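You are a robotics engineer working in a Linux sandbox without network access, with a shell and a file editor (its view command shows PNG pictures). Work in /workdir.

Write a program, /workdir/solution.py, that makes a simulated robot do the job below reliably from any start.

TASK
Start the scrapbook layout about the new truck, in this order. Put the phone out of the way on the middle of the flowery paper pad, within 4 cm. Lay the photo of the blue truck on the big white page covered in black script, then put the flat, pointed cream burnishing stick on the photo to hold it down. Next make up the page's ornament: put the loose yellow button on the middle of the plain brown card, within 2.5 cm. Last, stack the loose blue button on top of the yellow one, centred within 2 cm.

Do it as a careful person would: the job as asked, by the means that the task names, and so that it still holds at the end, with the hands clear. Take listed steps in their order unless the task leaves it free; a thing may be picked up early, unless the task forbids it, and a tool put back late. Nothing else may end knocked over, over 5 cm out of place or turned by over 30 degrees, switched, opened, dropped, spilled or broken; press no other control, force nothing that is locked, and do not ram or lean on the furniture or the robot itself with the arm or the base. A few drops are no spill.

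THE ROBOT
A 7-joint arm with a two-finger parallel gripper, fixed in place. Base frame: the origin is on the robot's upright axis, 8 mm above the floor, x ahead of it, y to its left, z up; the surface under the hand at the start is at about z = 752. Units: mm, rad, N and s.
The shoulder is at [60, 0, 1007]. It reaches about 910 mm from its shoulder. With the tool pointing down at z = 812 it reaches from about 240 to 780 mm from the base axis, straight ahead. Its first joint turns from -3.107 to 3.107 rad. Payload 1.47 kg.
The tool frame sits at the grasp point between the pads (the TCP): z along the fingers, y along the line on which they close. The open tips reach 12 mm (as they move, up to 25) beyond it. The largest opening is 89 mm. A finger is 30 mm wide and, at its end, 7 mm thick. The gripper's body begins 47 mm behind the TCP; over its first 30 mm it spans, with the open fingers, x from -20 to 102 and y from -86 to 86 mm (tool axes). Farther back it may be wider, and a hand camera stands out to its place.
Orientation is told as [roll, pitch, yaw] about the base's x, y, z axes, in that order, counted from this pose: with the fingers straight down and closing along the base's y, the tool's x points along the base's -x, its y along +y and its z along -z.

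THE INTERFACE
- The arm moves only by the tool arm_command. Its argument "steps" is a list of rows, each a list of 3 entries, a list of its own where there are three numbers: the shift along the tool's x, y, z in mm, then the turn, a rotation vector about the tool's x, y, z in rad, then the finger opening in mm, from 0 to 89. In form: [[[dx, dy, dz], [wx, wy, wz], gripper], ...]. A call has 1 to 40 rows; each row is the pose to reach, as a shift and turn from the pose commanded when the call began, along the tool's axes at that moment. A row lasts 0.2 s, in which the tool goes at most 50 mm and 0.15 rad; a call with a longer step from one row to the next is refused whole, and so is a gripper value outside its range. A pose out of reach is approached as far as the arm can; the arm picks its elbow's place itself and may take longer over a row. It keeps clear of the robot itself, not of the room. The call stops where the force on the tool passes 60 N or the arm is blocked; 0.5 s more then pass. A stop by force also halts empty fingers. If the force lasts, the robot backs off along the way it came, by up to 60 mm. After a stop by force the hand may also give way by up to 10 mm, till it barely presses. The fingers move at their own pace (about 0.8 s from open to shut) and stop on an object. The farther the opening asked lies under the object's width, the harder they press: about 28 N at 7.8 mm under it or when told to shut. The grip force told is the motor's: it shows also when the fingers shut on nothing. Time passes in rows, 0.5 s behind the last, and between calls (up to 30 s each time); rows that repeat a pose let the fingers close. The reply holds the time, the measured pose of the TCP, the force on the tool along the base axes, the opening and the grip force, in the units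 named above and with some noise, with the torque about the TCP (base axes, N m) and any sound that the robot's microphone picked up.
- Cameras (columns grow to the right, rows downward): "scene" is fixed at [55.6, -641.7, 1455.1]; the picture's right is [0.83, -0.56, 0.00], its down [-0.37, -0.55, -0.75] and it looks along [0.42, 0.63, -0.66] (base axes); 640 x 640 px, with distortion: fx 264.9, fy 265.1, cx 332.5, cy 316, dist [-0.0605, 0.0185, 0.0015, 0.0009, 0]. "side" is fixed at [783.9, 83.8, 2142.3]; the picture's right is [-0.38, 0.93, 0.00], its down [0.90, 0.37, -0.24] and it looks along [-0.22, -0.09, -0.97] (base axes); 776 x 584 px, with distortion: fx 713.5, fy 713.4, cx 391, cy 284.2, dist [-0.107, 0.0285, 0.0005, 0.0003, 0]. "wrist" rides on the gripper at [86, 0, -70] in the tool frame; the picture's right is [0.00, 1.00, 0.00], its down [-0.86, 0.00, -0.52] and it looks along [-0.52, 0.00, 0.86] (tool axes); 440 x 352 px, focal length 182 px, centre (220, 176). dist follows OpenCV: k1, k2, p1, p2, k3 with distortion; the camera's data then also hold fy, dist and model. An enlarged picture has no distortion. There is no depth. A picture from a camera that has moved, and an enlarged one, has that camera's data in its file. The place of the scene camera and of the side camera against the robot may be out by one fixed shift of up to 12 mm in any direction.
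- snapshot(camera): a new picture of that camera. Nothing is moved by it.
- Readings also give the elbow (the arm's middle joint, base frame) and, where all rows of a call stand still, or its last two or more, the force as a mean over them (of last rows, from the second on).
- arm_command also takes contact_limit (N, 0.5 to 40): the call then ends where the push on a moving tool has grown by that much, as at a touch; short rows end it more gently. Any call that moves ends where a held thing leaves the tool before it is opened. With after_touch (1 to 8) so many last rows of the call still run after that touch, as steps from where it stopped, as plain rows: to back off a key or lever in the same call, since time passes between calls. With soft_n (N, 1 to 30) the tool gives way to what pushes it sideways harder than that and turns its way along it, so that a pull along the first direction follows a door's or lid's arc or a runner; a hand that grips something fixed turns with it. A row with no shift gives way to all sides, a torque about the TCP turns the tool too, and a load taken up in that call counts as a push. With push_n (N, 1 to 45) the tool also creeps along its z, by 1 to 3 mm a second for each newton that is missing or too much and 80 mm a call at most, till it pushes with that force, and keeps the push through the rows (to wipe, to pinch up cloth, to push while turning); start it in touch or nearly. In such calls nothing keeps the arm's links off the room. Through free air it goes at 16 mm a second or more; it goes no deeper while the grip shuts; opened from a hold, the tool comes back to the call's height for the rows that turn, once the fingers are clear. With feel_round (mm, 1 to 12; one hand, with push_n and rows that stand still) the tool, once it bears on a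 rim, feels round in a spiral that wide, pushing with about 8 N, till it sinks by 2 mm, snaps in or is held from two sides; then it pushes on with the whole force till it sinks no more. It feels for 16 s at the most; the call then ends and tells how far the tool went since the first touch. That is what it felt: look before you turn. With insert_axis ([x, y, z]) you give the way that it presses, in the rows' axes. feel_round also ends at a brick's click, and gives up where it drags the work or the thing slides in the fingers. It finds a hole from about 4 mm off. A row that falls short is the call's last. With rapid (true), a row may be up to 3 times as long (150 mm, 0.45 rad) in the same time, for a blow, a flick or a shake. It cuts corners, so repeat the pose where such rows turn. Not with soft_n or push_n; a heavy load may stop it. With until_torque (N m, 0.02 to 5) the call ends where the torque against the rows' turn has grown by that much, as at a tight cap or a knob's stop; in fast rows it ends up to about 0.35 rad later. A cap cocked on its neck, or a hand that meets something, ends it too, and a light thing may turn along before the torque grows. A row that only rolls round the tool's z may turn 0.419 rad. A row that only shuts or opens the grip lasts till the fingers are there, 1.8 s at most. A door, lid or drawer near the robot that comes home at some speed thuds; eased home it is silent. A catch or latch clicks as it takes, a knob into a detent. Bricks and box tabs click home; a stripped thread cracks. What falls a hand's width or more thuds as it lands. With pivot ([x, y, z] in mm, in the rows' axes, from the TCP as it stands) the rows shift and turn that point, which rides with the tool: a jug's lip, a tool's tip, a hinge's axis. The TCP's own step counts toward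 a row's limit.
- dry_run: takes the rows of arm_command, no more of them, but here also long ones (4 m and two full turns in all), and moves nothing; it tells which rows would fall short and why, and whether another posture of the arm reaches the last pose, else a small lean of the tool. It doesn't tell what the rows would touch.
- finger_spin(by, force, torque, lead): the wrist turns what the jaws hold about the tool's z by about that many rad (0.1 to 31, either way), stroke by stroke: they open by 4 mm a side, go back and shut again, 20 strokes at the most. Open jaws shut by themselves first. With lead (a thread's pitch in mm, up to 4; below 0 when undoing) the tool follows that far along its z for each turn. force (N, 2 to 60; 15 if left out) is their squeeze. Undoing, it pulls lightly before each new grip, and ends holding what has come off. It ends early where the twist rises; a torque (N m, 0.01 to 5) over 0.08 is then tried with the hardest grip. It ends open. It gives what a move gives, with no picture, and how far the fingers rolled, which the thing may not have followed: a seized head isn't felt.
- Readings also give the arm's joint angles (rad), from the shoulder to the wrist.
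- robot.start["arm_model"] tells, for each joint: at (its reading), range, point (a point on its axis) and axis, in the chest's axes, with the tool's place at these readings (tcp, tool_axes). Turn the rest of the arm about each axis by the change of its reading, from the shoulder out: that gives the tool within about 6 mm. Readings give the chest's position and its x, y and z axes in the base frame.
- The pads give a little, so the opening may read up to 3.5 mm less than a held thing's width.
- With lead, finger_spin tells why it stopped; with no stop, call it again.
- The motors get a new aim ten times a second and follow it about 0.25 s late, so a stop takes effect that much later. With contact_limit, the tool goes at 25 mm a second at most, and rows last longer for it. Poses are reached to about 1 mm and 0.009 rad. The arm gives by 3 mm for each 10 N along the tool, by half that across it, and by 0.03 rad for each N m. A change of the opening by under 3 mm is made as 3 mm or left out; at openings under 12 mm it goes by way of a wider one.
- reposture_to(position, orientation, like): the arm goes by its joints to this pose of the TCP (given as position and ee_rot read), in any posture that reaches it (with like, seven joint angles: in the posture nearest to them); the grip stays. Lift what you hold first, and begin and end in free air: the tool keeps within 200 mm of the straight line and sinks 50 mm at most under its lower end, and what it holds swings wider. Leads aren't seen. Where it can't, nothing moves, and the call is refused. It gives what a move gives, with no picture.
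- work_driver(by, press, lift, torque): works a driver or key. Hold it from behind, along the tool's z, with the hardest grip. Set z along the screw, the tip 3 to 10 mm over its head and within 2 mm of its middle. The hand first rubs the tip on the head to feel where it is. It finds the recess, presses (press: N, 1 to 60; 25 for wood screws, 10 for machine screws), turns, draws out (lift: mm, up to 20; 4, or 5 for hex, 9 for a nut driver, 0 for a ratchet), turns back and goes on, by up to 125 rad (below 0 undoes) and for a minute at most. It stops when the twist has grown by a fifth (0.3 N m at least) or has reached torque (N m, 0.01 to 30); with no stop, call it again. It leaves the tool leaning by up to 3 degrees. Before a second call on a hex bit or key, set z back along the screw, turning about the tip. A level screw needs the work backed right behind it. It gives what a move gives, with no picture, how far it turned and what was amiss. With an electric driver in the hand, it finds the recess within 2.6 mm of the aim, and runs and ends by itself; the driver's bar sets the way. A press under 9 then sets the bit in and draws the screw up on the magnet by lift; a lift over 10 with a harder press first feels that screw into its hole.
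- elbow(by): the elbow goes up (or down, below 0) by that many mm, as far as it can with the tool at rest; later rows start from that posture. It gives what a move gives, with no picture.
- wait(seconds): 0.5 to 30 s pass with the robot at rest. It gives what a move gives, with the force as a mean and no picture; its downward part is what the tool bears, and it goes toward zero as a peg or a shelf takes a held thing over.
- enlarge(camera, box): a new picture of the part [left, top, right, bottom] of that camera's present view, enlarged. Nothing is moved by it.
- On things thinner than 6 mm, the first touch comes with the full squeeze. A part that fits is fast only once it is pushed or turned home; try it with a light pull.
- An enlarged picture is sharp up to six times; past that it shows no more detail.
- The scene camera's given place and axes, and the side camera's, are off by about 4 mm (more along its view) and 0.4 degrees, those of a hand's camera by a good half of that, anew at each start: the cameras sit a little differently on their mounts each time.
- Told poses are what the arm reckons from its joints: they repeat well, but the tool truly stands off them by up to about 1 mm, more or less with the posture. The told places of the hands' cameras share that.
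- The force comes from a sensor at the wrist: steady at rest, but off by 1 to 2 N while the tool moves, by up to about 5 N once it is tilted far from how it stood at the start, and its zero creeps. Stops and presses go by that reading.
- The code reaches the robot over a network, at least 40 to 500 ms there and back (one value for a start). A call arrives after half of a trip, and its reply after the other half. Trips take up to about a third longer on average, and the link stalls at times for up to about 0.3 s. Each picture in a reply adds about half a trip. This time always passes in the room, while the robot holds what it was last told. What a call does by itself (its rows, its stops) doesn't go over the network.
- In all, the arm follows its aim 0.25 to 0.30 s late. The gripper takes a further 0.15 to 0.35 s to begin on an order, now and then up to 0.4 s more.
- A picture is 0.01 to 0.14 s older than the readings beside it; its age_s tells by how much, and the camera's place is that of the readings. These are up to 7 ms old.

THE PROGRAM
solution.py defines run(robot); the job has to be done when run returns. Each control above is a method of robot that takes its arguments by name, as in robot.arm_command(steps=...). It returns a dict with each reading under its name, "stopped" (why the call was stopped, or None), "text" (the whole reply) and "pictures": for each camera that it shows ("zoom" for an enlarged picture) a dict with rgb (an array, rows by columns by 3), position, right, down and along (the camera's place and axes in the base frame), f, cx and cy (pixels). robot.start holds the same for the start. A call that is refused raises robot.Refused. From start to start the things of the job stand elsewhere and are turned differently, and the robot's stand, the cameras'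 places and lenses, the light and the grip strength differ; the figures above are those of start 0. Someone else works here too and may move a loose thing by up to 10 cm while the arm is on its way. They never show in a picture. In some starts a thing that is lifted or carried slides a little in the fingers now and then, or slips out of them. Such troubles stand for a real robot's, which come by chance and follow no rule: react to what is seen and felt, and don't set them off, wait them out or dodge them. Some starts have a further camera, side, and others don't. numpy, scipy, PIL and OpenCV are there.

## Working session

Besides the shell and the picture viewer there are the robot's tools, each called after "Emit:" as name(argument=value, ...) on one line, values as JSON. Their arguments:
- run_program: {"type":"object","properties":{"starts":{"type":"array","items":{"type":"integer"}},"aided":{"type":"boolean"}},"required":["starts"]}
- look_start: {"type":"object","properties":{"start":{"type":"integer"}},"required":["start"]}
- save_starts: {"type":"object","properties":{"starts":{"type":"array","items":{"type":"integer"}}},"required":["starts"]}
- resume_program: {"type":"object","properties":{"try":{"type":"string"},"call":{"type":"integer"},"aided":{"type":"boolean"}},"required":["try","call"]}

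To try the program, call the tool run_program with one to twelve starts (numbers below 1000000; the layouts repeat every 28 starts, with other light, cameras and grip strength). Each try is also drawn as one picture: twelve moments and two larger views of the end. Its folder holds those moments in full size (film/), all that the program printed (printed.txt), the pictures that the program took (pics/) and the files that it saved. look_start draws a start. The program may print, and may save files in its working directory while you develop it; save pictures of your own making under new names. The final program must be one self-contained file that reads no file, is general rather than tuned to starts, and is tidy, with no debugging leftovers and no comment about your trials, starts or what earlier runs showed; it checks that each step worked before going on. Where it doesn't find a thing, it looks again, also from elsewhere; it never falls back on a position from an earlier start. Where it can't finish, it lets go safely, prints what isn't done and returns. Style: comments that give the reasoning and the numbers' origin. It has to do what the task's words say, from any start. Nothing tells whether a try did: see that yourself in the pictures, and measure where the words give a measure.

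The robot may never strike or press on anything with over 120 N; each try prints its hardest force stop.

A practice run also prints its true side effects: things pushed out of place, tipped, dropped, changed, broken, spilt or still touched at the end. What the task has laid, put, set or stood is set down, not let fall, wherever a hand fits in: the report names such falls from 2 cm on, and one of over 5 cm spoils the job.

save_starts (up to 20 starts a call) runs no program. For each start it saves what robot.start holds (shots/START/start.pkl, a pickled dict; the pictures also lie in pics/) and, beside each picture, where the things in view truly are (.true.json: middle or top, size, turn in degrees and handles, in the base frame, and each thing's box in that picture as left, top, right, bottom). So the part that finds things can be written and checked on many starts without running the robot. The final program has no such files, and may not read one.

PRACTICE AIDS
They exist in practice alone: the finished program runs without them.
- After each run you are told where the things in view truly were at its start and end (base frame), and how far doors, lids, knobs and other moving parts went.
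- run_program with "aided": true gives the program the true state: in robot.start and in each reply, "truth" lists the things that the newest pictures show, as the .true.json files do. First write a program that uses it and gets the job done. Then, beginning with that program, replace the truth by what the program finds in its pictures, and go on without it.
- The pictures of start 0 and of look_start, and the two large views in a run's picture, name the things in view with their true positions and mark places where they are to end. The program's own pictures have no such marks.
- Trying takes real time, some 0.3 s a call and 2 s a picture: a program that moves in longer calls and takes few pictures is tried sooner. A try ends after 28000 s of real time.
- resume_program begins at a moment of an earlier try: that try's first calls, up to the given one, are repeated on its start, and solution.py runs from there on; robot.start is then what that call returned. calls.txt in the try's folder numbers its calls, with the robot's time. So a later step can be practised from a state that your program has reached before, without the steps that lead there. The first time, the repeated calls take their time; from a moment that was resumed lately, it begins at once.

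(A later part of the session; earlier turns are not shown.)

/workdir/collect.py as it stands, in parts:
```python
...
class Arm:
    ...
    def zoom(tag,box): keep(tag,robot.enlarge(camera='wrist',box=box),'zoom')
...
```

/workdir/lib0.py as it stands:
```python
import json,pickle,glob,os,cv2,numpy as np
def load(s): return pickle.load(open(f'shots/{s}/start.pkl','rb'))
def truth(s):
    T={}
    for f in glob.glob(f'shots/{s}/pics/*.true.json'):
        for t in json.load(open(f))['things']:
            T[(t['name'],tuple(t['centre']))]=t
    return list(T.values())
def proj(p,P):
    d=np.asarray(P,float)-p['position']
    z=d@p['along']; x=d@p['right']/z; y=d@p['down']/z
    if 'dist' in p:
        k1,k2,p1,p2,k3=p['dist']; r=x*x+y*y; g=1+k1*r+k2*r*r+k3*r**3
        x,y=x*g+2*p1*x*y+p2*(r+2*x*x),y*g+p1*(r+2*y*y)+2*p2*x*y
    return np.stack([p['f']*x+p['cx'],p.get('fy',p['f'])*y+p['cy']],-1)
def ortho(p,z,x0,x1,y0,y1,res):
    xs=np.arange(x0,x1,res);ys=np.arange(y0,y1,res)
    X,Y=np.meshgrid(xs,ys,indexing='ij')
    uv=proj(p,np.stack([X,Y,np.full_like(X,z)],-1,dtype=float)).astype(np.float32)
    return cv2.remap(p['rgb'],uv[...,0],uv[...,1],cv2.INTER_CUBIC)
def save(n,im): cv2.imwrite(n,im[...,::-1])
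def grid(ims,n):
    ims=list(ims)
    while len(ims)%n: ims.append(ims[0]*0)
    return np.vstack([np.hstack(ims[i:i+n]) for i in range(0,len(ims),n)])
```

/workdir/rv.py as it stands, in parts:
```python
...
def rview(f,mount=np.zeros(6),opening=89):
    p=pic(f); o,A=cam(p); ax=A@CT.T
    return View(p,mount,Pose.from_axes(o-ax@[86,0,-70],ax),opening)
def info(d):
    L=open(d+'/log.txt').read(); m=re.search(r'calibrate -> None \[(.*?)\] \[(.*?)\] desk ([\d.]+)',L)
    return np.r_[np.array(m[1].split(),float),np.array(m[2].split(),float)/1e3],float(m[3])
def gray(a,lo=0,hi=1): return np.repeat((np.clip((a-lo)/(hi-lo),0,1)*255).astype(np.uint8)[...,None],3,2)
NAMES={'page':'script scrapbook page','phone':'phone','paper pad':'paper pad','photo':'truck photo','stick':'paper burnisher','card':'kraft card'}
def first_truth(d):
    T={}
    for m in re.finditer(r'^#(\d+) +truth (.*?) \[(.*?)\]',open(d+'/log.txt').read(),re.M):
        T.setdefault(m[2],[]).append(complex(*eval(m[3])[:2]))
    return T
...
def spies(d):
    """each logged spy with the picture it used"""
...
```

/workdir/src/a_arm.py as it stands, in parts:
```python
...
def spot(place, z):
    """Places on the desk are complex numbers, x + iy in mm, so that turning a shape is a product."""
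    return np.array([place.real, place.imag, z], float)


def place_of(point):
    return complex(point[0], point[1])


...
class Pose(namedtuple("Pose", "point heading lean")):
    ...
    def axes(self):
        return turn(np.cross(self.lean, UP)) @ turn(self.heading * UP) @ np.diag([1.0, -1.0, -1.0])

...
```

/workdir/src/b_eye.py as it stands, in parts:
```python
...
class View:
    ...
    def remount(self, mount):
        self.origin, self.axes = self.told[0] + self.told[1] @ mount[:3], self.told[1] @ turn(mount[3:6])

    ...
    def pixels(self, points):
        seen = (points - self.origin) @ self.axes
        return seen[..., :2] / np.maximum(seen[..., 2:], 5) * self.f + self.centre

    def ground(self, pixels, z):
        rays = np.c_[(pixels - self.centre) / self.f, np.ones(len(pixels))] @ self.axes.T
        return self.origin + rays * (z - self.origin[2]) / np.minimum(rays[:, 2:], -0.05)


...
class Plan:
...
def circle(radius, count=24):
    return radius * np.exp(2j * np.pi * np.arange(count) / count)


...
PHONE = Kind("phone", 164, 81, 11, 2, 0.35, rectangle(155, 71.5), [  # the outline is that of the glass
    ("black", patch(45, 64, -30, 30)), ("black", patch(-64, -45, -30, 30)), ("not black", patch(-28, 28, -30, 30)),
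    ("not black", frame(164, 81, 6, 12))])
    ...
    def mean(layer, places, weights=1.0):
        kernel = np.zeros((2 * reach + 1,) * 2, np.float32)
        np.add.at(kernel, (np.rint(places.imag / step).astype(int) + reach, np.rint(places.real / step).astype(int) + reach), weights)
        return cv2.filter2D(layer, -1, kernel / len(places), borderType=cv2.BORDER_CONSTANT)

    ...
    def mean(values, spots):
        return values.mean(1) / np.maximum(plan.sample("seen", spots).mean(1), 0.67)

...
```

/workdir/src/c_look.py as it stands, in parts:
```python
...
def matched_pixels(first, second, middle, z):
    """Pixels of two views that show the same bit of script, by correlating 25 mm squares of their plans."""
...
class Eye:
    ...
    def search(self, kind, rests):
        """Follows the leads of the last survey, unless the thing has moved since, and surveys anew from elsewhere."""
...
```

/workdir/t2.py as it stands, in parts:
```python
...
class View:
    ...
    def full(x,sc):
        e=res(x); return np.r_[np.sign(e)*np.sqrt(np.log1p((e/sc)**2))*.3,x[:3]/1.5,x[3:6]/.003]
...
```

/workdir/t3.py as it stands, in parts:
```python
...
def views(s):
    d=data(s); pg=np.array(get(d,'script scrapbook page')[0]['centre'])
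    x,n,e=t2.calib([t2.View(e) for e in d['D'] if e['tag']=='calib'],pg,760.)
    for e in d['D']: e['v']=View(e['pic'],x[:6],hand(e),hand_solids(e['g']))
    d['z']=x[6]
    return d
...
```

```bash
cd /workdir && grep -n "button" runs/022_start10/log.txt | grep -v "choose_grip\| carry \|leads" | cut -c1-150 | sed 's/ button//g' | head -70; cat runs/022_start10/printed.txt | head
```

```text
6:#1    truth [743.0, -256.0, 761.0] -38.0 0
8:#1    truth [729.0, -3.0, 761.0] 107.0 0
70:#92 spy yellow 741,-248 110 [0] -> <yellow 739.5,-256.2 a0 z763.0 s0.97> 
72:#95 spy yellow 739,-256 15 [0.0] -> <yellow 743.9,-256.7 a0 z763.0 s0.96> 
75:#99 take <yellow 739.5,-256.2 a0 z763.0 s0.97> G(P(743,-256,784.9 h0.00 l0.05,0.00) c0.94) -> <yellow 743.9,-256.7 a0 z763.2 s0.96> 
76:#100    truth [741.0, -256.0, 787.0] -38.0 0
77:#101    truth [687.0, -103.0, 761.0] -15.0 0
82:#106 spy yellow 677,-73 110 [0] -> <yellow 683.7,-102.5 a0 z763.0 s0.97> 
83:#108 spy yellow 684,-102 110 [0] -> <yellow 684.7,-103.6 a0 z763.0 s0.97> 
85:#111 spy yellow 685,-104 15 [0.0] -> <yellow 687.7,-104.2 a0 z763.0 s0.95> 
88:#115 take <yellow 684.7,-103.6 a0 z763.0 s0.97> G(P(685,-104,784.2 h6.02 l0.00,0.00) c0.00) -> <yellow 687.7,-104.2 a0 z763.4 s0.95> 
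89:#116    truth [686.0, -103.0, 788.0] -15.0 0
90:#117    truth [602.0, 26.0, 761.0] -1.0 180
95:#122 spy yellow 590,32 110 [0] -> <yellow 599.2,25.6 a0 z763.0 s0.98> 
96:#124 spy yellow 599,26 110 [0] -> <yellow 600.4,24.9 a0 z763.0 s0.98> 
98:#127 spy yellow 600,25 15 [0.0] -> <yellow 601.8,23.0 a0 z763.0 s0.97> 
101:#131 take <yellow 600.4,24.9 a0 z763.0 s0.98> G(P(600,25,784.2 h5.24 l0.00,0.00) c0.00) -> <yellow 601.8,23.0 a0 z763.1 s0.97> 
102:#132    truth [601.0, 26.0, 788.0] -1.0 180
103:#133    truth [548.0, 73.0, 763.0] 13.0 180
108:#138 spy yellow 520,93 110 [0] -> <yellow 545.1,72.6 a0 z763.0 s0.97> 
109:#140 spy yellow 545,73 110 [0] -> <yellow 546.4,71.5 a0 z763.0 s0.97> 
111:#143 spy yellow 546,71 15 [0.0] -> <yellow 549.0,72.0 a0 z763.0 s0.93> 
114:#147 take <yellow 546.4,71.5 a0 z763.0 s0.97> G(P(546,71,784.2 h0.00 l0.00,0.00) c0.75) -> <yellow 549.0,72.0 a0 z765.2 s0.93> 
115:#148    truth [548.0, 73.0, 790.0] 14.0 180
116:#149    truth [379.0, 152.0, 787.0] 39.0 180
117:#150 spy yellow 381,152 6 [27.2] -> <yellow 385.5,155.2 a0 z790.2 s0.44> 
118:#150 in_hand yellow [-0.2 0.1 20.7] -> [5.6 -0.4 20.7] 
120:#151    truth [406.0, 165.0, 787.0] 39.0 180
121:#152    truth [405.0, 165.0, 766.0] 39.0 180
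122:#153    truth [405.0, 165.0, 762.0] 39.0 180
125:#156 spy yellow 411,168 6 [1.7] -> <yellow 410.4,166.3 a0 z764.8 s0.82> 
126:#156 in_hand yellow [5.6 -0.4 20.7] -> [4.1 0.7 20.7] 
128:#160 spy yellow 411,168 110 [0] -> <yellow 403.7,163.7 a0 z763.0 s0.97> 
131:#162 spy blue 725,-9 110 [0] -> <blue 726.8,-4.1 a0 z763.0 s0.97> 
133:#165 spy blue 727,-4 15 [0.0] -> <blue 730.4,-4.3 a0 z763.0 s0.96> 
136:#169 take <blue 726.8,-4.1 a0 z763.0 s0.97> G(P(727,-4,784.2 h0.00 l0.00,0.00) c0.00) -> <blue 730.4,-4.3 a0 z763.3 s0.96> 
137:#170    truth [729.0, -4.0, 788.0] 107.0 0
138:#171    truth [371.0, 147.0, 790.0] 132.0 0
139:#172 spy blue 372,148 6 [29.2] -> <blue 374.6,150.4 a0 z792.2 s0.37> 
140:#172 in_hand blue [-0.1 -0.3 21.4] -> [3.5 -1.3 21.4] 
141:#172 spy yellow 404,164 110 [0.0]  -> <yellow 405.2,164.7 a0 z763.0 s0.97> 
142:#173    truth [401.0, 163.0, 793.0] 133.0 0
143:#174    truth [401.0, 163.0, 771.0] 132.0 0
144:#175    truth [401.0, 163.0, 765.0] 132.0 0
147:#178 spy blue 405,166 6 [3.8] -> <blue 404.7,163.9 a0 z766.8 s0.90> 
148:#178 in_hand blue [3.5 -1.3 21.4] -> [2.5 0.6 21.4] 
150:#182 spy blue 405,166 110 [4] -> <blue 399.4,162.4 a0 z767.0 s0.96> 
151:#182 spy yellow 405,165 110 [0.0]  -> <yellow 299.9,195.2 a0 z763.0 s0.12> 
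159:#190 spy blue 399,162 110 [4] -> <blue 399.3,162.2 a0 z767.0 s0.95> 
160:#190 spy yellow 405,165 110 [0.0]  -> <yellow 299.7,201.5 a0 z763.0 s0.10> 
```

```bash
cd /workdir && cat > t15.py <<'EOF'
from rv import *
d=sys.argv[1]; m,z=info(d); ims=[]
for s in spies(d):
    if s['kind'].symmetry==0 and s['score']>.1:
        v=rview(s['f'],m); c=v.pixels(spot(s['got'],z+4)); r=abs(v.pixels(spot(s['got']+22,z+4))-c).max()*1.2
        im=cv2.resize(cv2.getRectSubPix(v.rgb,(int(2*r),)*2,tuple(map(float,c))),(180,180),interpolation=cv2.INTER_CUBIC)
        cv2.putText(im,f"{s['n']}",(3,15),0,.5,(255,0,0),1); ims.append(im)
save('v/a.png',grid(ims,8))
EOF
python t15.py runs/022_start10
```

```text
(no output)
```

View /workdir/v/a.png

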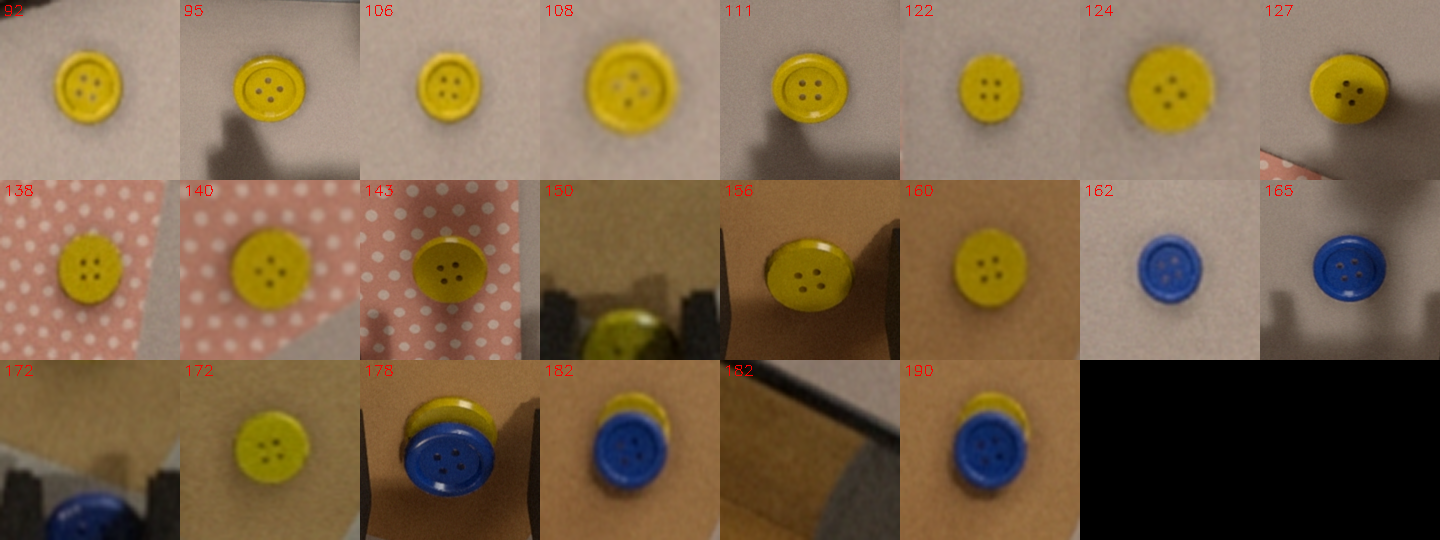

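```bash
cd /workdir && grep -h "calibrate" runs/0[12][92]*/log.txt; sed -n 113,127p runs/022_start10/log.txt | cut -c1-200; cat > t16.py <<'EOF'
from rv import *
d=sys.argv[1]; m,z=info(d); ims=[]
for s in spies(d):
    if s['reach']==6:
        v=rview(s['f'],m); zz=z+s['rests'][0]+4; im=v.rgb.copy()
        for q in v.pixels(np.array([spot(s['got']+c,zz) for c in circle(10.8)])): cv2.circle(im,tuple(map(int,q)),1,(255,0,0),-1)
        for q in v.pixels(np.array([spot(s['place']+c,zz) for c in circle(10.8)])): cv2.circle(im,tuple(map(int,q)),1,(0,255,255),-1)
        print(s['f'],im.shape,v.f,v.centre)
        ims.append(cv2.resize(im,(660,528)))
save('v/a.png',grid(ims,2))
EOF
python t16.py runs/022_start10
```

```text
#21 calibrate -> None [0.8 4.6 1.4] [-3.7 -1.3  1.2] desk 753.0
#21 calibrate -> None [-2.2  0.2  1.2] [ 0.7 -0.5 -2.3] desk 765.6
#21 calibrate -> None [0.9 2.3 0.6] [ 1.6  1.6 -0.4] desk 754.9
#21 calibrate -> None [-2.   3.   0.8] [-0.3 -1.1 -0.8] desk 763.1
#21 calibrate -> None [0.3 2.4 0.5] [ 0.2 -4.1 -0.9] desk 758.9
#21 calibrate -> None [-0.3  0.9  1.4] [-0.3  1.   0.5] desk 761.0
#24 calibrate -> None [-2.2  0.5  1.8] [ 0.9  0.3 -2.8] desk 766.3
#24 calibrate -> None [-2.1  3.5  1.4] [-4.2  1.3 -0.7] desk 762.6
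#24 calibrate -> None [0.9 2.2 0.9] [ 1.4  1.5 -0.2] desk 755.0
#24 calibrate -> None [0.  2.5 0.4] [ 0.1 -2.8 -1.9] desk 758.7
#24 calibrate -> None [2.1 2.8 0. ] [ 1.4 -1.4  0.2] desk 761.5
#24 calibrate -> None [1.1 2.3 1.2] [ 0.7 -1.3 -1. ] desk 759.0
#24 calibrate -> None [3.3 2.4 1.9] [-1.6 -0.4  0.4] desk 767.8
#24 calibrate -> None [-0.5  4.3  1.3] [-1.   1.3 -1. ] desk 763.2
#24 calibrate -> None [-0.1  1.6  0.4] [-2.3 -2.  -1.4] desk 765.5
#24 calibrate -> None [0.  1.9 0.7] [-0.9 -1.7  2.1] desk 762.3
#24 calibrate -> None [1.4 2.8 1.5] [-0.1  2.   0.5] desk 757.6
#147 jaws 0 -> 22.0 
#147 take <yellow button 546.4,71.5 a0 z763.0 s0.97> G(P(546,71,784.2 h0.00 l0.00,0.00) c0.75) -> <yellow button 549.0,72.0 a0 z765.2 s0.93> 
#148    truth button [548.0, 73.0, 790.0] 14.0 180
#149    truth button [379.0, 152.0, 787.0] 39.0 180
#150 spy yellow button 381,152 6 [27.2] -> <yellow button 385.5,155.2 a0 z790.2 s0.44> 
#150 in_hand yellow button [-0.2 0.1 20.7] -> [5.6 -0.4 20.7] 
#150 spy card 412,168 110 [0.0]  -> <card 411.1,167.5 a1 z759.0 s0.79> 
#151    truth button [406.0, 165.0, 787.0] 39.0 180
#152    truth button [405.0, 165.0, 766.0] 39.0 180
#153    truth button [405.0, 165.0, 762.0] 39.0 180
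#153 touch P(406,165,783.8 h0.45 l-0.00,0.00) -> None at P(406,165,785.4 h0.44 l-0.00,0.00) low 760.1 w 22.0
#155 jaws 38 -> 37.6 
#156 spy yellow button 411,168 6 [1.7] -> <yellow button 410.4,166.3 a0 z764.8 s0.82> 
#156 in_hand yellow button [5.6 -0.4 20.7] -> [4.1 0.7 20.7] 
#157 carry step yellow button <yellow button 546.4,71.5 a0 z763.0 s0.97> <card 412.1,167.7 a1 z759.0 s0.95> -> None 
runs/022_start10/pics/182_wrist.png (352, 440, 3) 181.7 [220. 176.]
runs/022_start10/pics/188_zoom.png (352, 440, 3) 615.0 [220.  106.6]
runs/022_start10/pics/206_wrist.png (352, 440, 3) 181.7 [220. 176.]
runs/022_start10/pics/212_zoom.png (352, 440, 3) 633.2 [227.  104.6]
```

View /workdir/v/a.png

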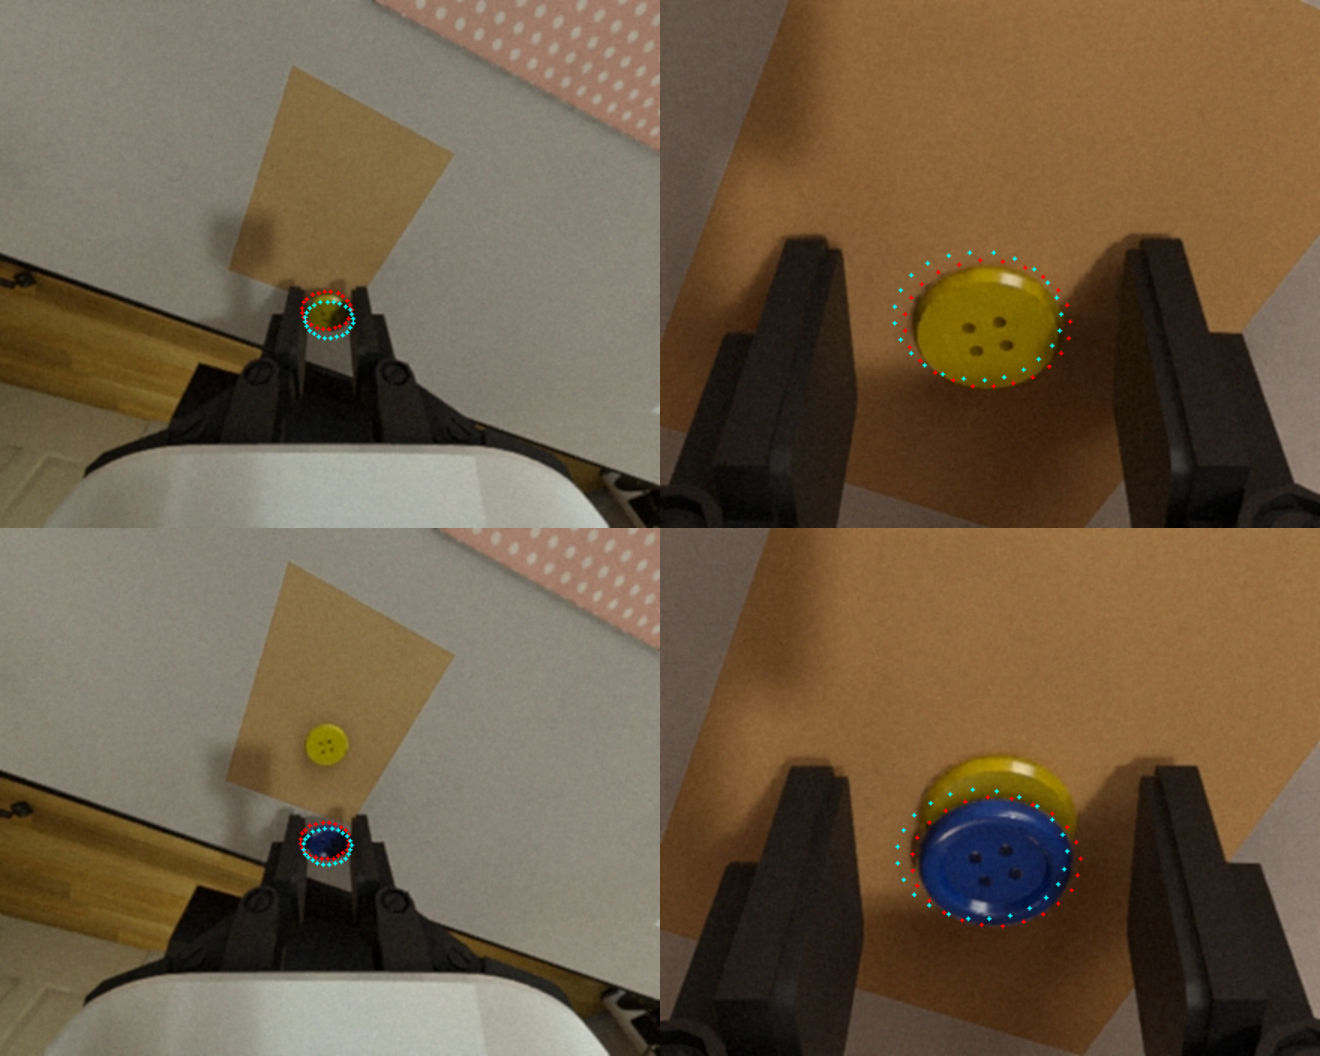

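```bash
cd /workdir && cat > t17.py <<'EOF'
from rv import *
def solve(views,page,z0,prior):
    for v in views: v.remount(np.zeros(6))
    matches=[(a,b,matched_pixels(a,b,page,z0)) for a,b in itertools.combinations(views,2)]
    def misfit(u,scale):
        for v in views: v.remount(u)
        g=np.concatenate([(a.ground(p[:,0],u[6])-b.ground(p[:,1],u[6]))[:,:2].ravel() for a,b,p in matches])
        misfit.g=g
        return np.r_[0.3*np.sign(g)*np.sqrt(np.log1p((g/scale)**2)),u[:3]/prior,u[3:6]/0.003]
    u=np.r_[np.zeros(6),z0]
    for sc in(2.,.5): u=least_squares(misfit,u,args=(sc,),x_scale=[1,1,1,.002,.002,.002,1]).x
    return u,np.median(np.abs(misfit.g)),[len(m[2]) for m in matches]
if __name__=='__main__':
  for d in sorted(glob.glob('runs/0[12][92]*')):
    if not glob.glob(d+'/pics/*zoom.png'): continue
    m,z=info(d); T=first_truth(d); page=T['script scrapbook page'][0]
    F=sorted(glob.glob(d+'/pics/*zoom.png'))[:4]; S=list(spies(d))
    X=[s['f'] for s in S if s['kind'] is PHONE][:2]
    tz=eval(re.search(r'page (\[.*?\])  ',open(d+'/log.txt').read())[1])[2]
    o=[]
    for f,pr in ((F,2),(F,np.array([2,2,5])),(F+X,np.array([2,2,5]))):
        u,e,n=solve([rview(x) for x in f],page,z,pr); o.append(f"{np.round(u[:3],1)} {np.round(u[3]*1e3,1)} dz{u[6]-tz:.1f} e{e:.2f}")
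    print(d[9:],' | '.join(o))
EOF
python t17.py
```

```text
start19 [-2.1  0.4  1.6] 0.5 dz0.3 e0.22 | [-2.2 -0.6  6.7] 0.3 dz0.2 e0.21 | [-2.  -0.2  2.4] -0.9 dz0.1 e0.26
start2 [-2.1  3.5  1.4] -4.1 dz-1.4 e0.32 | [-2.1  2.8  4.9] -4.1 dz-1.5 e0.31 | [-2.   2.5  3.3] -6.4 dz-1.4 e0.36
start23 [0.9 2.3 0.9] 1.5 dz0.0 e0.11 | [0.9 1.9 2.6] 1.3 dz0.0 e0.11 | [0.9 2.6 0.9] 2.7 dz0.0 e0.13
start7 [-0.   2.5  0.3] 0.2 dz-0.3 e0.12 | [-0.   2.4  1. ] 0.1 dz-0.3 e0.12 | [-0.1  2.5 -0.3] -0.0 dz-0.4 e0.15
start1 [2.1 2.8 0. ] 1.3 dz0.5 e0.07 | [2.1 2.8 0. ] 1.3 dz0.5 e0.07 | [ 2.1  3.  -0.1] 1.9 dz0.5 e0.07
start10 [1.1 2.3 1.1] 0.8 dz-1.0 e0.23 | [1.1 1.9 3.3] 0.8 dz-1.0 e0.24 | [ 0.9  4.4 -4.1] 4.8 dz-0.9 e0.27
start3 [3.4 2.4 1.8] -1.5 dz-1.2 e0.18 | [3.3 1.6 5.9] -1.9 dz-1.4 e0.17 | [2.9 1.5 3.5] -3.8 dz-1.4 e0.21
start4 [-0.6  4.3  1.3] -0.8 dz-0.8 e0.16 | [-0.6  3.8  4. ] -0.8 dz-0.8 e0.18 | [-0.6  4.1  2.1] -1.1 dz-0.8 e0.16
start5 [-0.   1.6  0.5] -2.4 dz-0.5 e0.09 | [-0.1  1.4  1.7] -2.5 dz-0.5 e0.09 | [ 0.   2.3 -1. ] -0.9 dz-0.4 e0.11
start6 [0.1 1.9 0.6] -0.7 dz-0.7 e0.22 | [0.  1.6 2. ] -0.8 dz-0.7 e0.22 | [ 0.3  3.2 -3.1] 1.4 dz-0.6 e0.21
start9 [1.4 2.8 1.4] -0.0 dz0.6 e0.07 | [1.4 2.4 3.5] -0.2 dz0.6 e0.06 | [ 1.4  3.3 -0.9] 0.2 dz0.6 e0.08
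```

```bash
cd /workdir && grep -l dist shots/*/pics/*wrist.json | wc -l; for s in 1 9 10 2 6 19; do python -c "
import json;d=json.load(open(__import__('glob').glob('shots/$s/pics/*wrist.json')[0]));print($s,d['f'],d['cx'],d['cy'],d['along'],d['position'])"; done; cat > t18.py <<'EOF'
from rv import *
def solve(views,page,z0,prior,pp):
    for v in views: v.remount(np.zeros(6)); v.f0=v.f
    matches=[(a,b,matched_pixels(a,b,page,z0)) for a,b in itertools.combinations(views,2)]
    def gr(v,px,u):
        x=(px-v.centre)/v.f0; x=x*(1+u[7]+u[8]*(x**2).sum(1,keepdims=True))
        r=np.c_[x,np.ones(len(x))]@v.axes.T; i=views.index(v); o=v.origin+u[9+3*i:12+3*i]
        return o+r*(u[6]-o[2])/r[:,2:]
    def misfit(u,scale):
        for v in views: v.remount(u)
        g=np.concatenate([(gr(a,p[:,0],u)-gr(b,p[:,1],u))[:,:2].ravel() for a,b,p in matches])
        misfit.g=g
        return np.r_[0.3*np.sign(g)*np.sqrt(np.log1p((g/scale)**2)),u[:3]/[2,2,5],u[3:6]/0.004,u[7:9]/prior,u[9:]/pp]
    u=np.r_[np.zeros(6),z0,0,0,np.zeros(3*len(views))]
    for sc in(2.,.5,.2): u=least_squares(misfit,u,args=(sc,),x_scale=[1,1,1,.002,.002,.002,1,.01,.01]+[1]*3*len(views)).x
    return u,np.median(np.abs(misfit.g)),[len(m[2]) for m in matches]
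for d in ('runs/022_start1','runs/022_start10','runs/019_start2','runs/022_start6','runs/019_start19'):
    m,z=info(d); T=first_truth(d); page=T['script scrapbook page'][0]
    F=sorted(glob.glob(d+'/pics/*zoom.png'))[:4]; S=list(spies(d))
    X=[s['f'] for s in S if s['kind'] is PHONE][:2]
    tz=eval(re.search(r'page (\[.*?\])  ',open(d+'/log.txt').read())[1])[2]
    for pr,pp in (([1e-5,1e-5],1e-3),([.1,1e-5],1e-3),([.1,.2],1e-3),([1e-5,1e-5],1.)):
        u,e,n=solve([rview(x) for x in F+X],page,z,pr,pp); print(d[9:],f"{np.round(u[:3],1)} {np.round(u[3:6]*1e3,1)} dz{u[6]-tz:.1f} f{u[7]:.3f} k{u[8]:.3f} p{np.abs(u[9:]).max():.1f} e{e:.2f}")
EOF
python t18.py
```

```text
0
1 181.7 220.0 176.0 [0.5169, 0.0028, -0.856] [397.0, -196.9, 1125.2]
9 181.7 220.0 176.0 [0.5168, -0.0012, -0.8561] [372.6, 49.6, 1033.7]
10 181.7 220.0 176.0 [0.5141, -0.0002, -0.8578] [396.7, -224.5, 1072.3]
2 181.7 220.0 176.0 [0.5167, 0.0004, -0.8562] [210.8, 205.4, 1036.1]
6 181.7 220.0 176.0 [0.5161, -0.0007, -0.8566] [355.1, 133.9, 1055.5]
19 181.7 220.0 176.0 [0.519, -0.0004, -0.8548] [368.9, 277.4, 1057.9]
start1 [ 2.2  3.1 -0. ] [ 2.4 -2.   1.3] dz0.5 f-0.000 k0.000 p0.0 e0.07
start1 [ 2.3  3.  -1. ] [ 1.8 -2.6  1.5] dz0.5 f-0.004 k0.000 p0.0 e0.06
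start1 [ 2.3  2.9 -0.9] [ 1.7 -2.5  1.5] dz0.5 f-0.004 k0.000 p0.0 e0.06
start1 [2.2 2.6 1.1] [ 3.  -2.3  1.1] dz-0.9 f-0.000 k0.000 p0.5 e0.03
start10 [ 1.   4.7 -4.1] [ 5.8 -0.9 -0.2] dz-0.8 f0.000 k0.000 p0.0 e0.25
start10 [ 1.1  4.6 -3.5] [ 5.  -1.1 -0. ] dz-0.7 f0.004 k0.000 p0.0 e0.25
start10 [ 1.1  4.5 -3.4] [ 4.7 -1.2 -0. ] dz-0.7 f0.004 k0.001 p0.0 e0.24
start10 [1.2 2.1 0.5] [ 2.5 -2.3 -0.4] dz-3.3 f-0.000 k0.000 p0.8 e0.13
start2 [-1.9  2.6  3.1] [-6.3 -0.4  4.9] dz-1.4 f0.000 k-0.000 p0.0 e0.36
start2 [-1.9  2.6  3.1] [-6.4 -0.4  4.9] dz-1.4 f0.000 k-0.000 p0.0 e0.36
start2 [-2.   2.6  3.1] [-6.3 -0.4  4.8] dz-1.4 f-0.000 k-0.000 p0.0 e0.36
start2 [-1.7  2.4  4.9] [-5.3  0.5  1.1] dz-1.7 f-0.000 k-0.000 p0.5 e0.08
start6 [ 0.5  3.2 -2.7] [ 1.8 -3.  -0.3] dz-0.8 f-0.000 k0.000 p0.0 e0.17
start6 [ 0.4  3.2 -2.9] [ 1.9 -2.7 -0.2] dz-0.9 f-0.001 k0.000 p0.0 e0.17
start6 [ 0.4  3.2 -2.9] [ 1.9 -2.7 -0.2] dz-0.9 f-0.001 k0.000 p0.0 e0.17
start6 [ 0.1  1.9 -1.3] [-0.5 -1.9  2.7] dz-2.0 f-0.000 k0.000 p0.5 e0.05
start19 [-1.9 -0.   2.2] [-0.5  0.2 -8.9] dz0.1 f0.000 k0.000 p0.0 e0.21
start19 [-2.  -0.   2.6] [-0.7  0.4 -8.9] dz0.2 f0.002 k0.000 p0.0 e0.20
start19 [-2.  -0.3  2.7] [-1.7  0.5 -8.9] dz0.1 f0.002 k0.002 p0.0 e0.22
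start19 [-1.5 -0.4  2.1] [-1.2 -2.8 -3. ] dz0.4 f-0.000 k0.000 p1.3 e0.05
```

```bash
cd /workdir && cat > t19.py <<'EOF'
from t17 import *
R={}
for d in sorted(glob.glob('runs/0[12][92]*')):
    if not glob.glob(d+'/pics/*zoom.png'): continue
    m,z=info(d); T=first_truth(d); page=T['script scrapbook page'][0]
    F=sorted(glob.glob(d+'/pics/*zoom.png'))[:4]; S=list(spies(d))
    X=[s['f'] for s in S if s['kind'] is PHONE][:1]
    u,e,n=solve([rview(x) for x in F+X],page,z,np.array([2,2,4]))
    B=[(int(a),np.array(eval(b))) for a,b in re.findall(r'^#(\d+) +truth button (\[.*?\])',open(d+'/log.txt').read(),re.M)]
    o={}
    for s in S:
        if s['kind'].symmetry or s['score']<.3: continue
        near=[b for k,b in B if k<=s['n'] and abs(complex(*b[:2])-s['got'])<9 and abs(b[2]-(z+s['rests'][0]+2))<3]
        if not near: continue
        t=near[-1]; v=rview(s['f'],m); zz=z+s['rests'][0]+4; px=v.pixels(spot(s['got'],zz))[None]
        h=-v.axes[:2,1]; h=complex(*h)/np.hypot(*h); r=[]
        for mm,z1 in ((m,zz),(m,zz-2),(u[:6],zz-2+u[6]-z)):
            v.remount(mm); r.append((place_of(v.ground(px,z1)[0])-complex(*t[:2]))/h)
        o.setdefault((s['reach'],s['under'],'wrist' in s['f']),[]).append(r)
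    for k in o: R.setdefault(k,[]).append(np.mean(o[k],0))
np.set_printoptions(precision=1,suppress=True,linewidth=200)
for k in R:
    a=np.array(R[k]); print(k)
    for i in range(3): print('  ',a[:,i].real,' y',a[:,i].imag)
EOF
python t19.py
```

```text
(110, False, False)
   [-0.8  0.7 -0.8 -1.3 -1.  -2.4 -0.3 -0.5 -1.6]  y [-1.3  0.8  0.2  0.9  0.9 -0.1  1.4  0.4  0.2]
   [-0.8  0.7 -0.9 -1.4 -1.  -2.5 -0.3 -0.5 -1.6]  y [-1.3  0.8  0.2  0.9  0.9 -0.1  1.4  0.4  0.2]
   [-0.9  0.1 -1.  -1.4 -1.  -1.3 -0.5 -0.6 -1.1]  y [-1.1  0.5  0.2  0.9  0.9 -0.3  1.5  0.4  0.3]
(15, False, False)
   [1.2 1.2 0.6 0.6 1.1 1.3 1.7 0.6 1.1]  y [ 0.1 -0.3 -0.5  0.4  0.7 -1.1  0.8 -0.  -0.1]
   [ 0.1  0.1 -0.5 -0.5 -0.   0.2  0.5 -0.3 -0. ]  y [ 0.1 -0.3 -0.5  0.4  0.8 -1.1  0.8 -0.  -0.1]
   [ 0.3  0.7 -0.4 -0.5 -0.1 -1.   0.8 -0.1 -0.5]  y [-0.1 -0.2 -0.5  0.3  0.8 -1.   0.8  0.1 -0.2]
(6, False, False)
   [1.6 2.3 1.  2.2 1.7 4.6 1.5 1.7 3.7]  y [ 0.3  0.5 -0.6  0.7  0.5 -1.   1.   0.4  0. ]
   [-0.2  0.5 -0.8  0.4 -0.1  2.8 -0.3  0.2  1.8]  y [ 0.3  0.5 -0.6  0.8  0.5 -1.   1.1  0.4  0. ]
   [ 0.1  1.9 -0.5  0.4 -0.3 -0.4  0.4  0.6  0.5]  y [-0.   0.7 -0.6  0.7  0.6 -0.8  1.1  0.5 -0.1]
(110, True, False)
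   [ 0.4  0.7 -0.2 -0.1  0.6  1.   0.4  0.5]  y [ 1.   1.5  0.2  1.8 -0.2  1.2 -0.1  0.9]
   [-0.4 -0.1 -1.  -0.9 -0.2  0.1 -0.3 -0.3]  y [ 1.   1.5  0.2  1.8 -0.1  1.2 -0.1  0.9]
   [-0.3  0.3 -1.1 -0.9 -0.3  0.4 -0.2 -0.3]  y [ 1.   1.5  0.1  1.8 -0.1  1.3 -0.   0.9]
(6, False, True)
   [2.9 1.9 6. ]  y [1.6 0.7 0.8]
   [1.1 0.1 4.2]  y [1.6 0.8 0.9]
   [2.5 0.1 1. ]  y [1.8 0.7 1.1]
(110, True, True)
   [0.1]  y [-0.4]
   [-0.7]  y [-0.3]
   [-1.2]  y [-0.2]
```

```bash
cd /workdir && for d in runs/01[2-9]_* runs/02*; do [ -f $d/log.txt ] && echo "$d $(grep -A1 ' let_go' $d/log.txt | grep -o 'carry step [a-z]*' | awk '{printf $3" "}') flips: $(grep 'truth button' $d/log.txt | awk '$NF>100' | head -1)"; done; grep -B8 ' let_go' runs/019_start*/log.txt runs/022_start*/log.txt | grep -i "MOVE" | cut -c1-260 | head -8
```

```text
runs/012_start14 blue  flips: 
runs/012_start19 stick  flips: 
runs/012_start23  flips: #169    truth button [433.0, -43.0, 757.0] -47.0 179
runs/012_start26  flips: 
runs/012_start7 stick  flips: 
runs/012_start8  flips: 
runs/019_start19  flips: 
runs/019_start2 yellow  flips: 
runs/019_start23  flips: 
runs/019_start7 stick yellow blue  flips: 
runs/020_start2  flips: 
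runs/022_start1  flips: 
runs/022_start10 yellow yellow yellow  flips: #117    truth button [602.0, 26.0, 761.0] -1.0 180
runs/022_start3  flips: 
runs/022_start4 phone phone stick  flips: 
runs/022_start5  flips: 
runs/022_start6  flips: 
runs/022_start9  flips: 
runs/019_start2/log.txt-#101 MOVE P(282,359,815.1 h1.02 l0.00,0.00) stopped in row 25: the held thing left the tool; the commanded pose is now the measured one err 54.6 [0.201, 0.22, 0.703, 2.318, -0.236, 0.667, 0.18] 0.0
runs/019_start7/log.txt-#81 MOVE P(570,144,811.2 h-5.99 l-0.01,0.00) stopped in row 11: the held thing left the tool; the commanded pose is now the measured one err 145.1 [0.257, 0.082, 0.192, 2.452, -0.016, 0.613, 0.609] 0.0
runs/019_start7/log.txt-#118 MOVE P(162,367,811.0 h1.30 l-0.00,-0.00) stopped in row 15: the held thing left the tool; the commanded pose is now the measured one err 103.5 [0.555, 0.18, 0.527, 2.353, -0.157, 0.641, 0.089] 0.0
runs/019_start7/log.txt-#156 MOVE P(160,363,814.9 h1.30 l0.00,-0.00) stopped in row 11: the held thing left the tool; the commanded pose is now the measured one err 153.3 [0.604, 0.325, 0.466, 2.154, -0.23, 0.709, 0.197] 0.0
runs/022_start10/log.txt-#101 MOVE P(383,154,812.0 h0.44 l0.04,0.02) stopped in row 16: the held thing left the tool; the commanded pose is now the measured one err 370.0 [-0.209, 0.641, 0.106, 1.621, -0.072, 0.829, -0.209] 0.0
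runs/022_start10/log.txt-#117 MOVE P(381,153,811.0 h-5.84 l0.00,-0.00) stopped in row 13: the held thing left the tool; the commanded pose is now the measured one err 241.8 [-0.026, 0.408, 0.093, 1.986, -0.054, 0.745, 0.091] 0.0
runs/022_start10/log.txt-#133 MOVE P(380,153,811.8 h-5.84 l-0.00,0.00) stopped in row 8: the held thing left the tool; the commanded pose is now the measured one err 152.1 [0.145, 0.237, 0.058, 2.238, -0.026, 0.667, 0.679] 0.0
runs/022_start4/log.txt-#38 MOVE P(666,138,813.0 h-6.06 l-0.00,-0.00) stopped in row 14: the held thing left the tool; the commanded pose is now the measured one err 212.2 [-0.059, 0.497, -0.07, 1.843, 0.044, 0.803, -0.215] 47.9
```

```bash
cd /workdir && cat > t20.py <<'EOF'
from lib0 import *
import collections
ims=[]; H=collections.defaultdict(list)
for s in range(28):
    T=truth(s); im=np.full((230,300,3),255,np.uint8)
    P=lambda c:(int(150-(c.imag-120)/4),int(230-(c.real-100)/4))
    z0=[t for t in T if t['name']=='script scrapbook page'][0]['centre'][2]
    for t in sorted(T,key=lambda t:t['centre'][2]):
        if 'size' not in t or t['centre'][2]<z0-3 or max(t['size'])>500: continue
        c=complex(*t['centre'][:2]); a=np.radians(t.get('yaw',0) or 0); l,w,h=t['size']; top=t['centre'][2]+h/2-z0; H[t['name']].append(top)
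        q=np.array([P(c+np.exp(1j*a)*complex(u*l/2,v*w/2)) for u,v in((1,1),(1,-1),(-1,-1),(-1,1))])
        col=(200,200,200) if top<5 else (255,170,0) if top<20 else (255,0,0)
        if t['name'] in('button','kraft card','paper burnisher','phone','truck photo'): cv2.polylines(im,[q],True,(0,0,255) if t['name']!='phone' else(0,0,0))
        else: cv2.fillPoly(im,[q],col)
    g=lambda n:[complex(*t['centre'][:2]) for t in T if t['name']==n]
    for a,b,col in [(a,g('kraft card')[0],(0,0,255)) for a in g('button')]+[(g('paper burnisher')[0],g('script scrapbook page')[0],(0,160,0)),(g('phone')[0],g('paper pad')[0],(0,0,0))]:
        a-=60;b-=60; u=np.linspace(0,1,20); p=60+(abs(a)+u*(abs(b)-abs(a)))*np.exp(1j*(np.angle(a)+u*(np.angle(b)-np.angle(a))))
        cv2.polylines(im,[np.array([P(x) for x in p])],False,col)
    cv2.putText(im,str(s),(3,15),0,.5,(0,0,0),1); im[-1]=0; im[:,-1]=0; ims.append(im)
save('v/a.png',grid(ims,6)); print({k:round(float(np.median(v))) for k,v in H.items()})
EOF
python t20.py
```

```text
{'button': 4, 'paper burnisher': 6, 'paper pad': 6, 'phone': 12, 'black ink pad': 12, 'black ink pad lid': 15, 'journaling pen': 8, 'coffee mug': 92, 'road trip stamp': 26, 'teal ink pad': 12, 'stamp cleaning pad': 12, 'teal ink pad lid': 15, 'stamp cleaning pad lid': 15, 'love it stamp': 26, 'today stamp': 26, 'pencil': 6, 'stylus': 8}
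```

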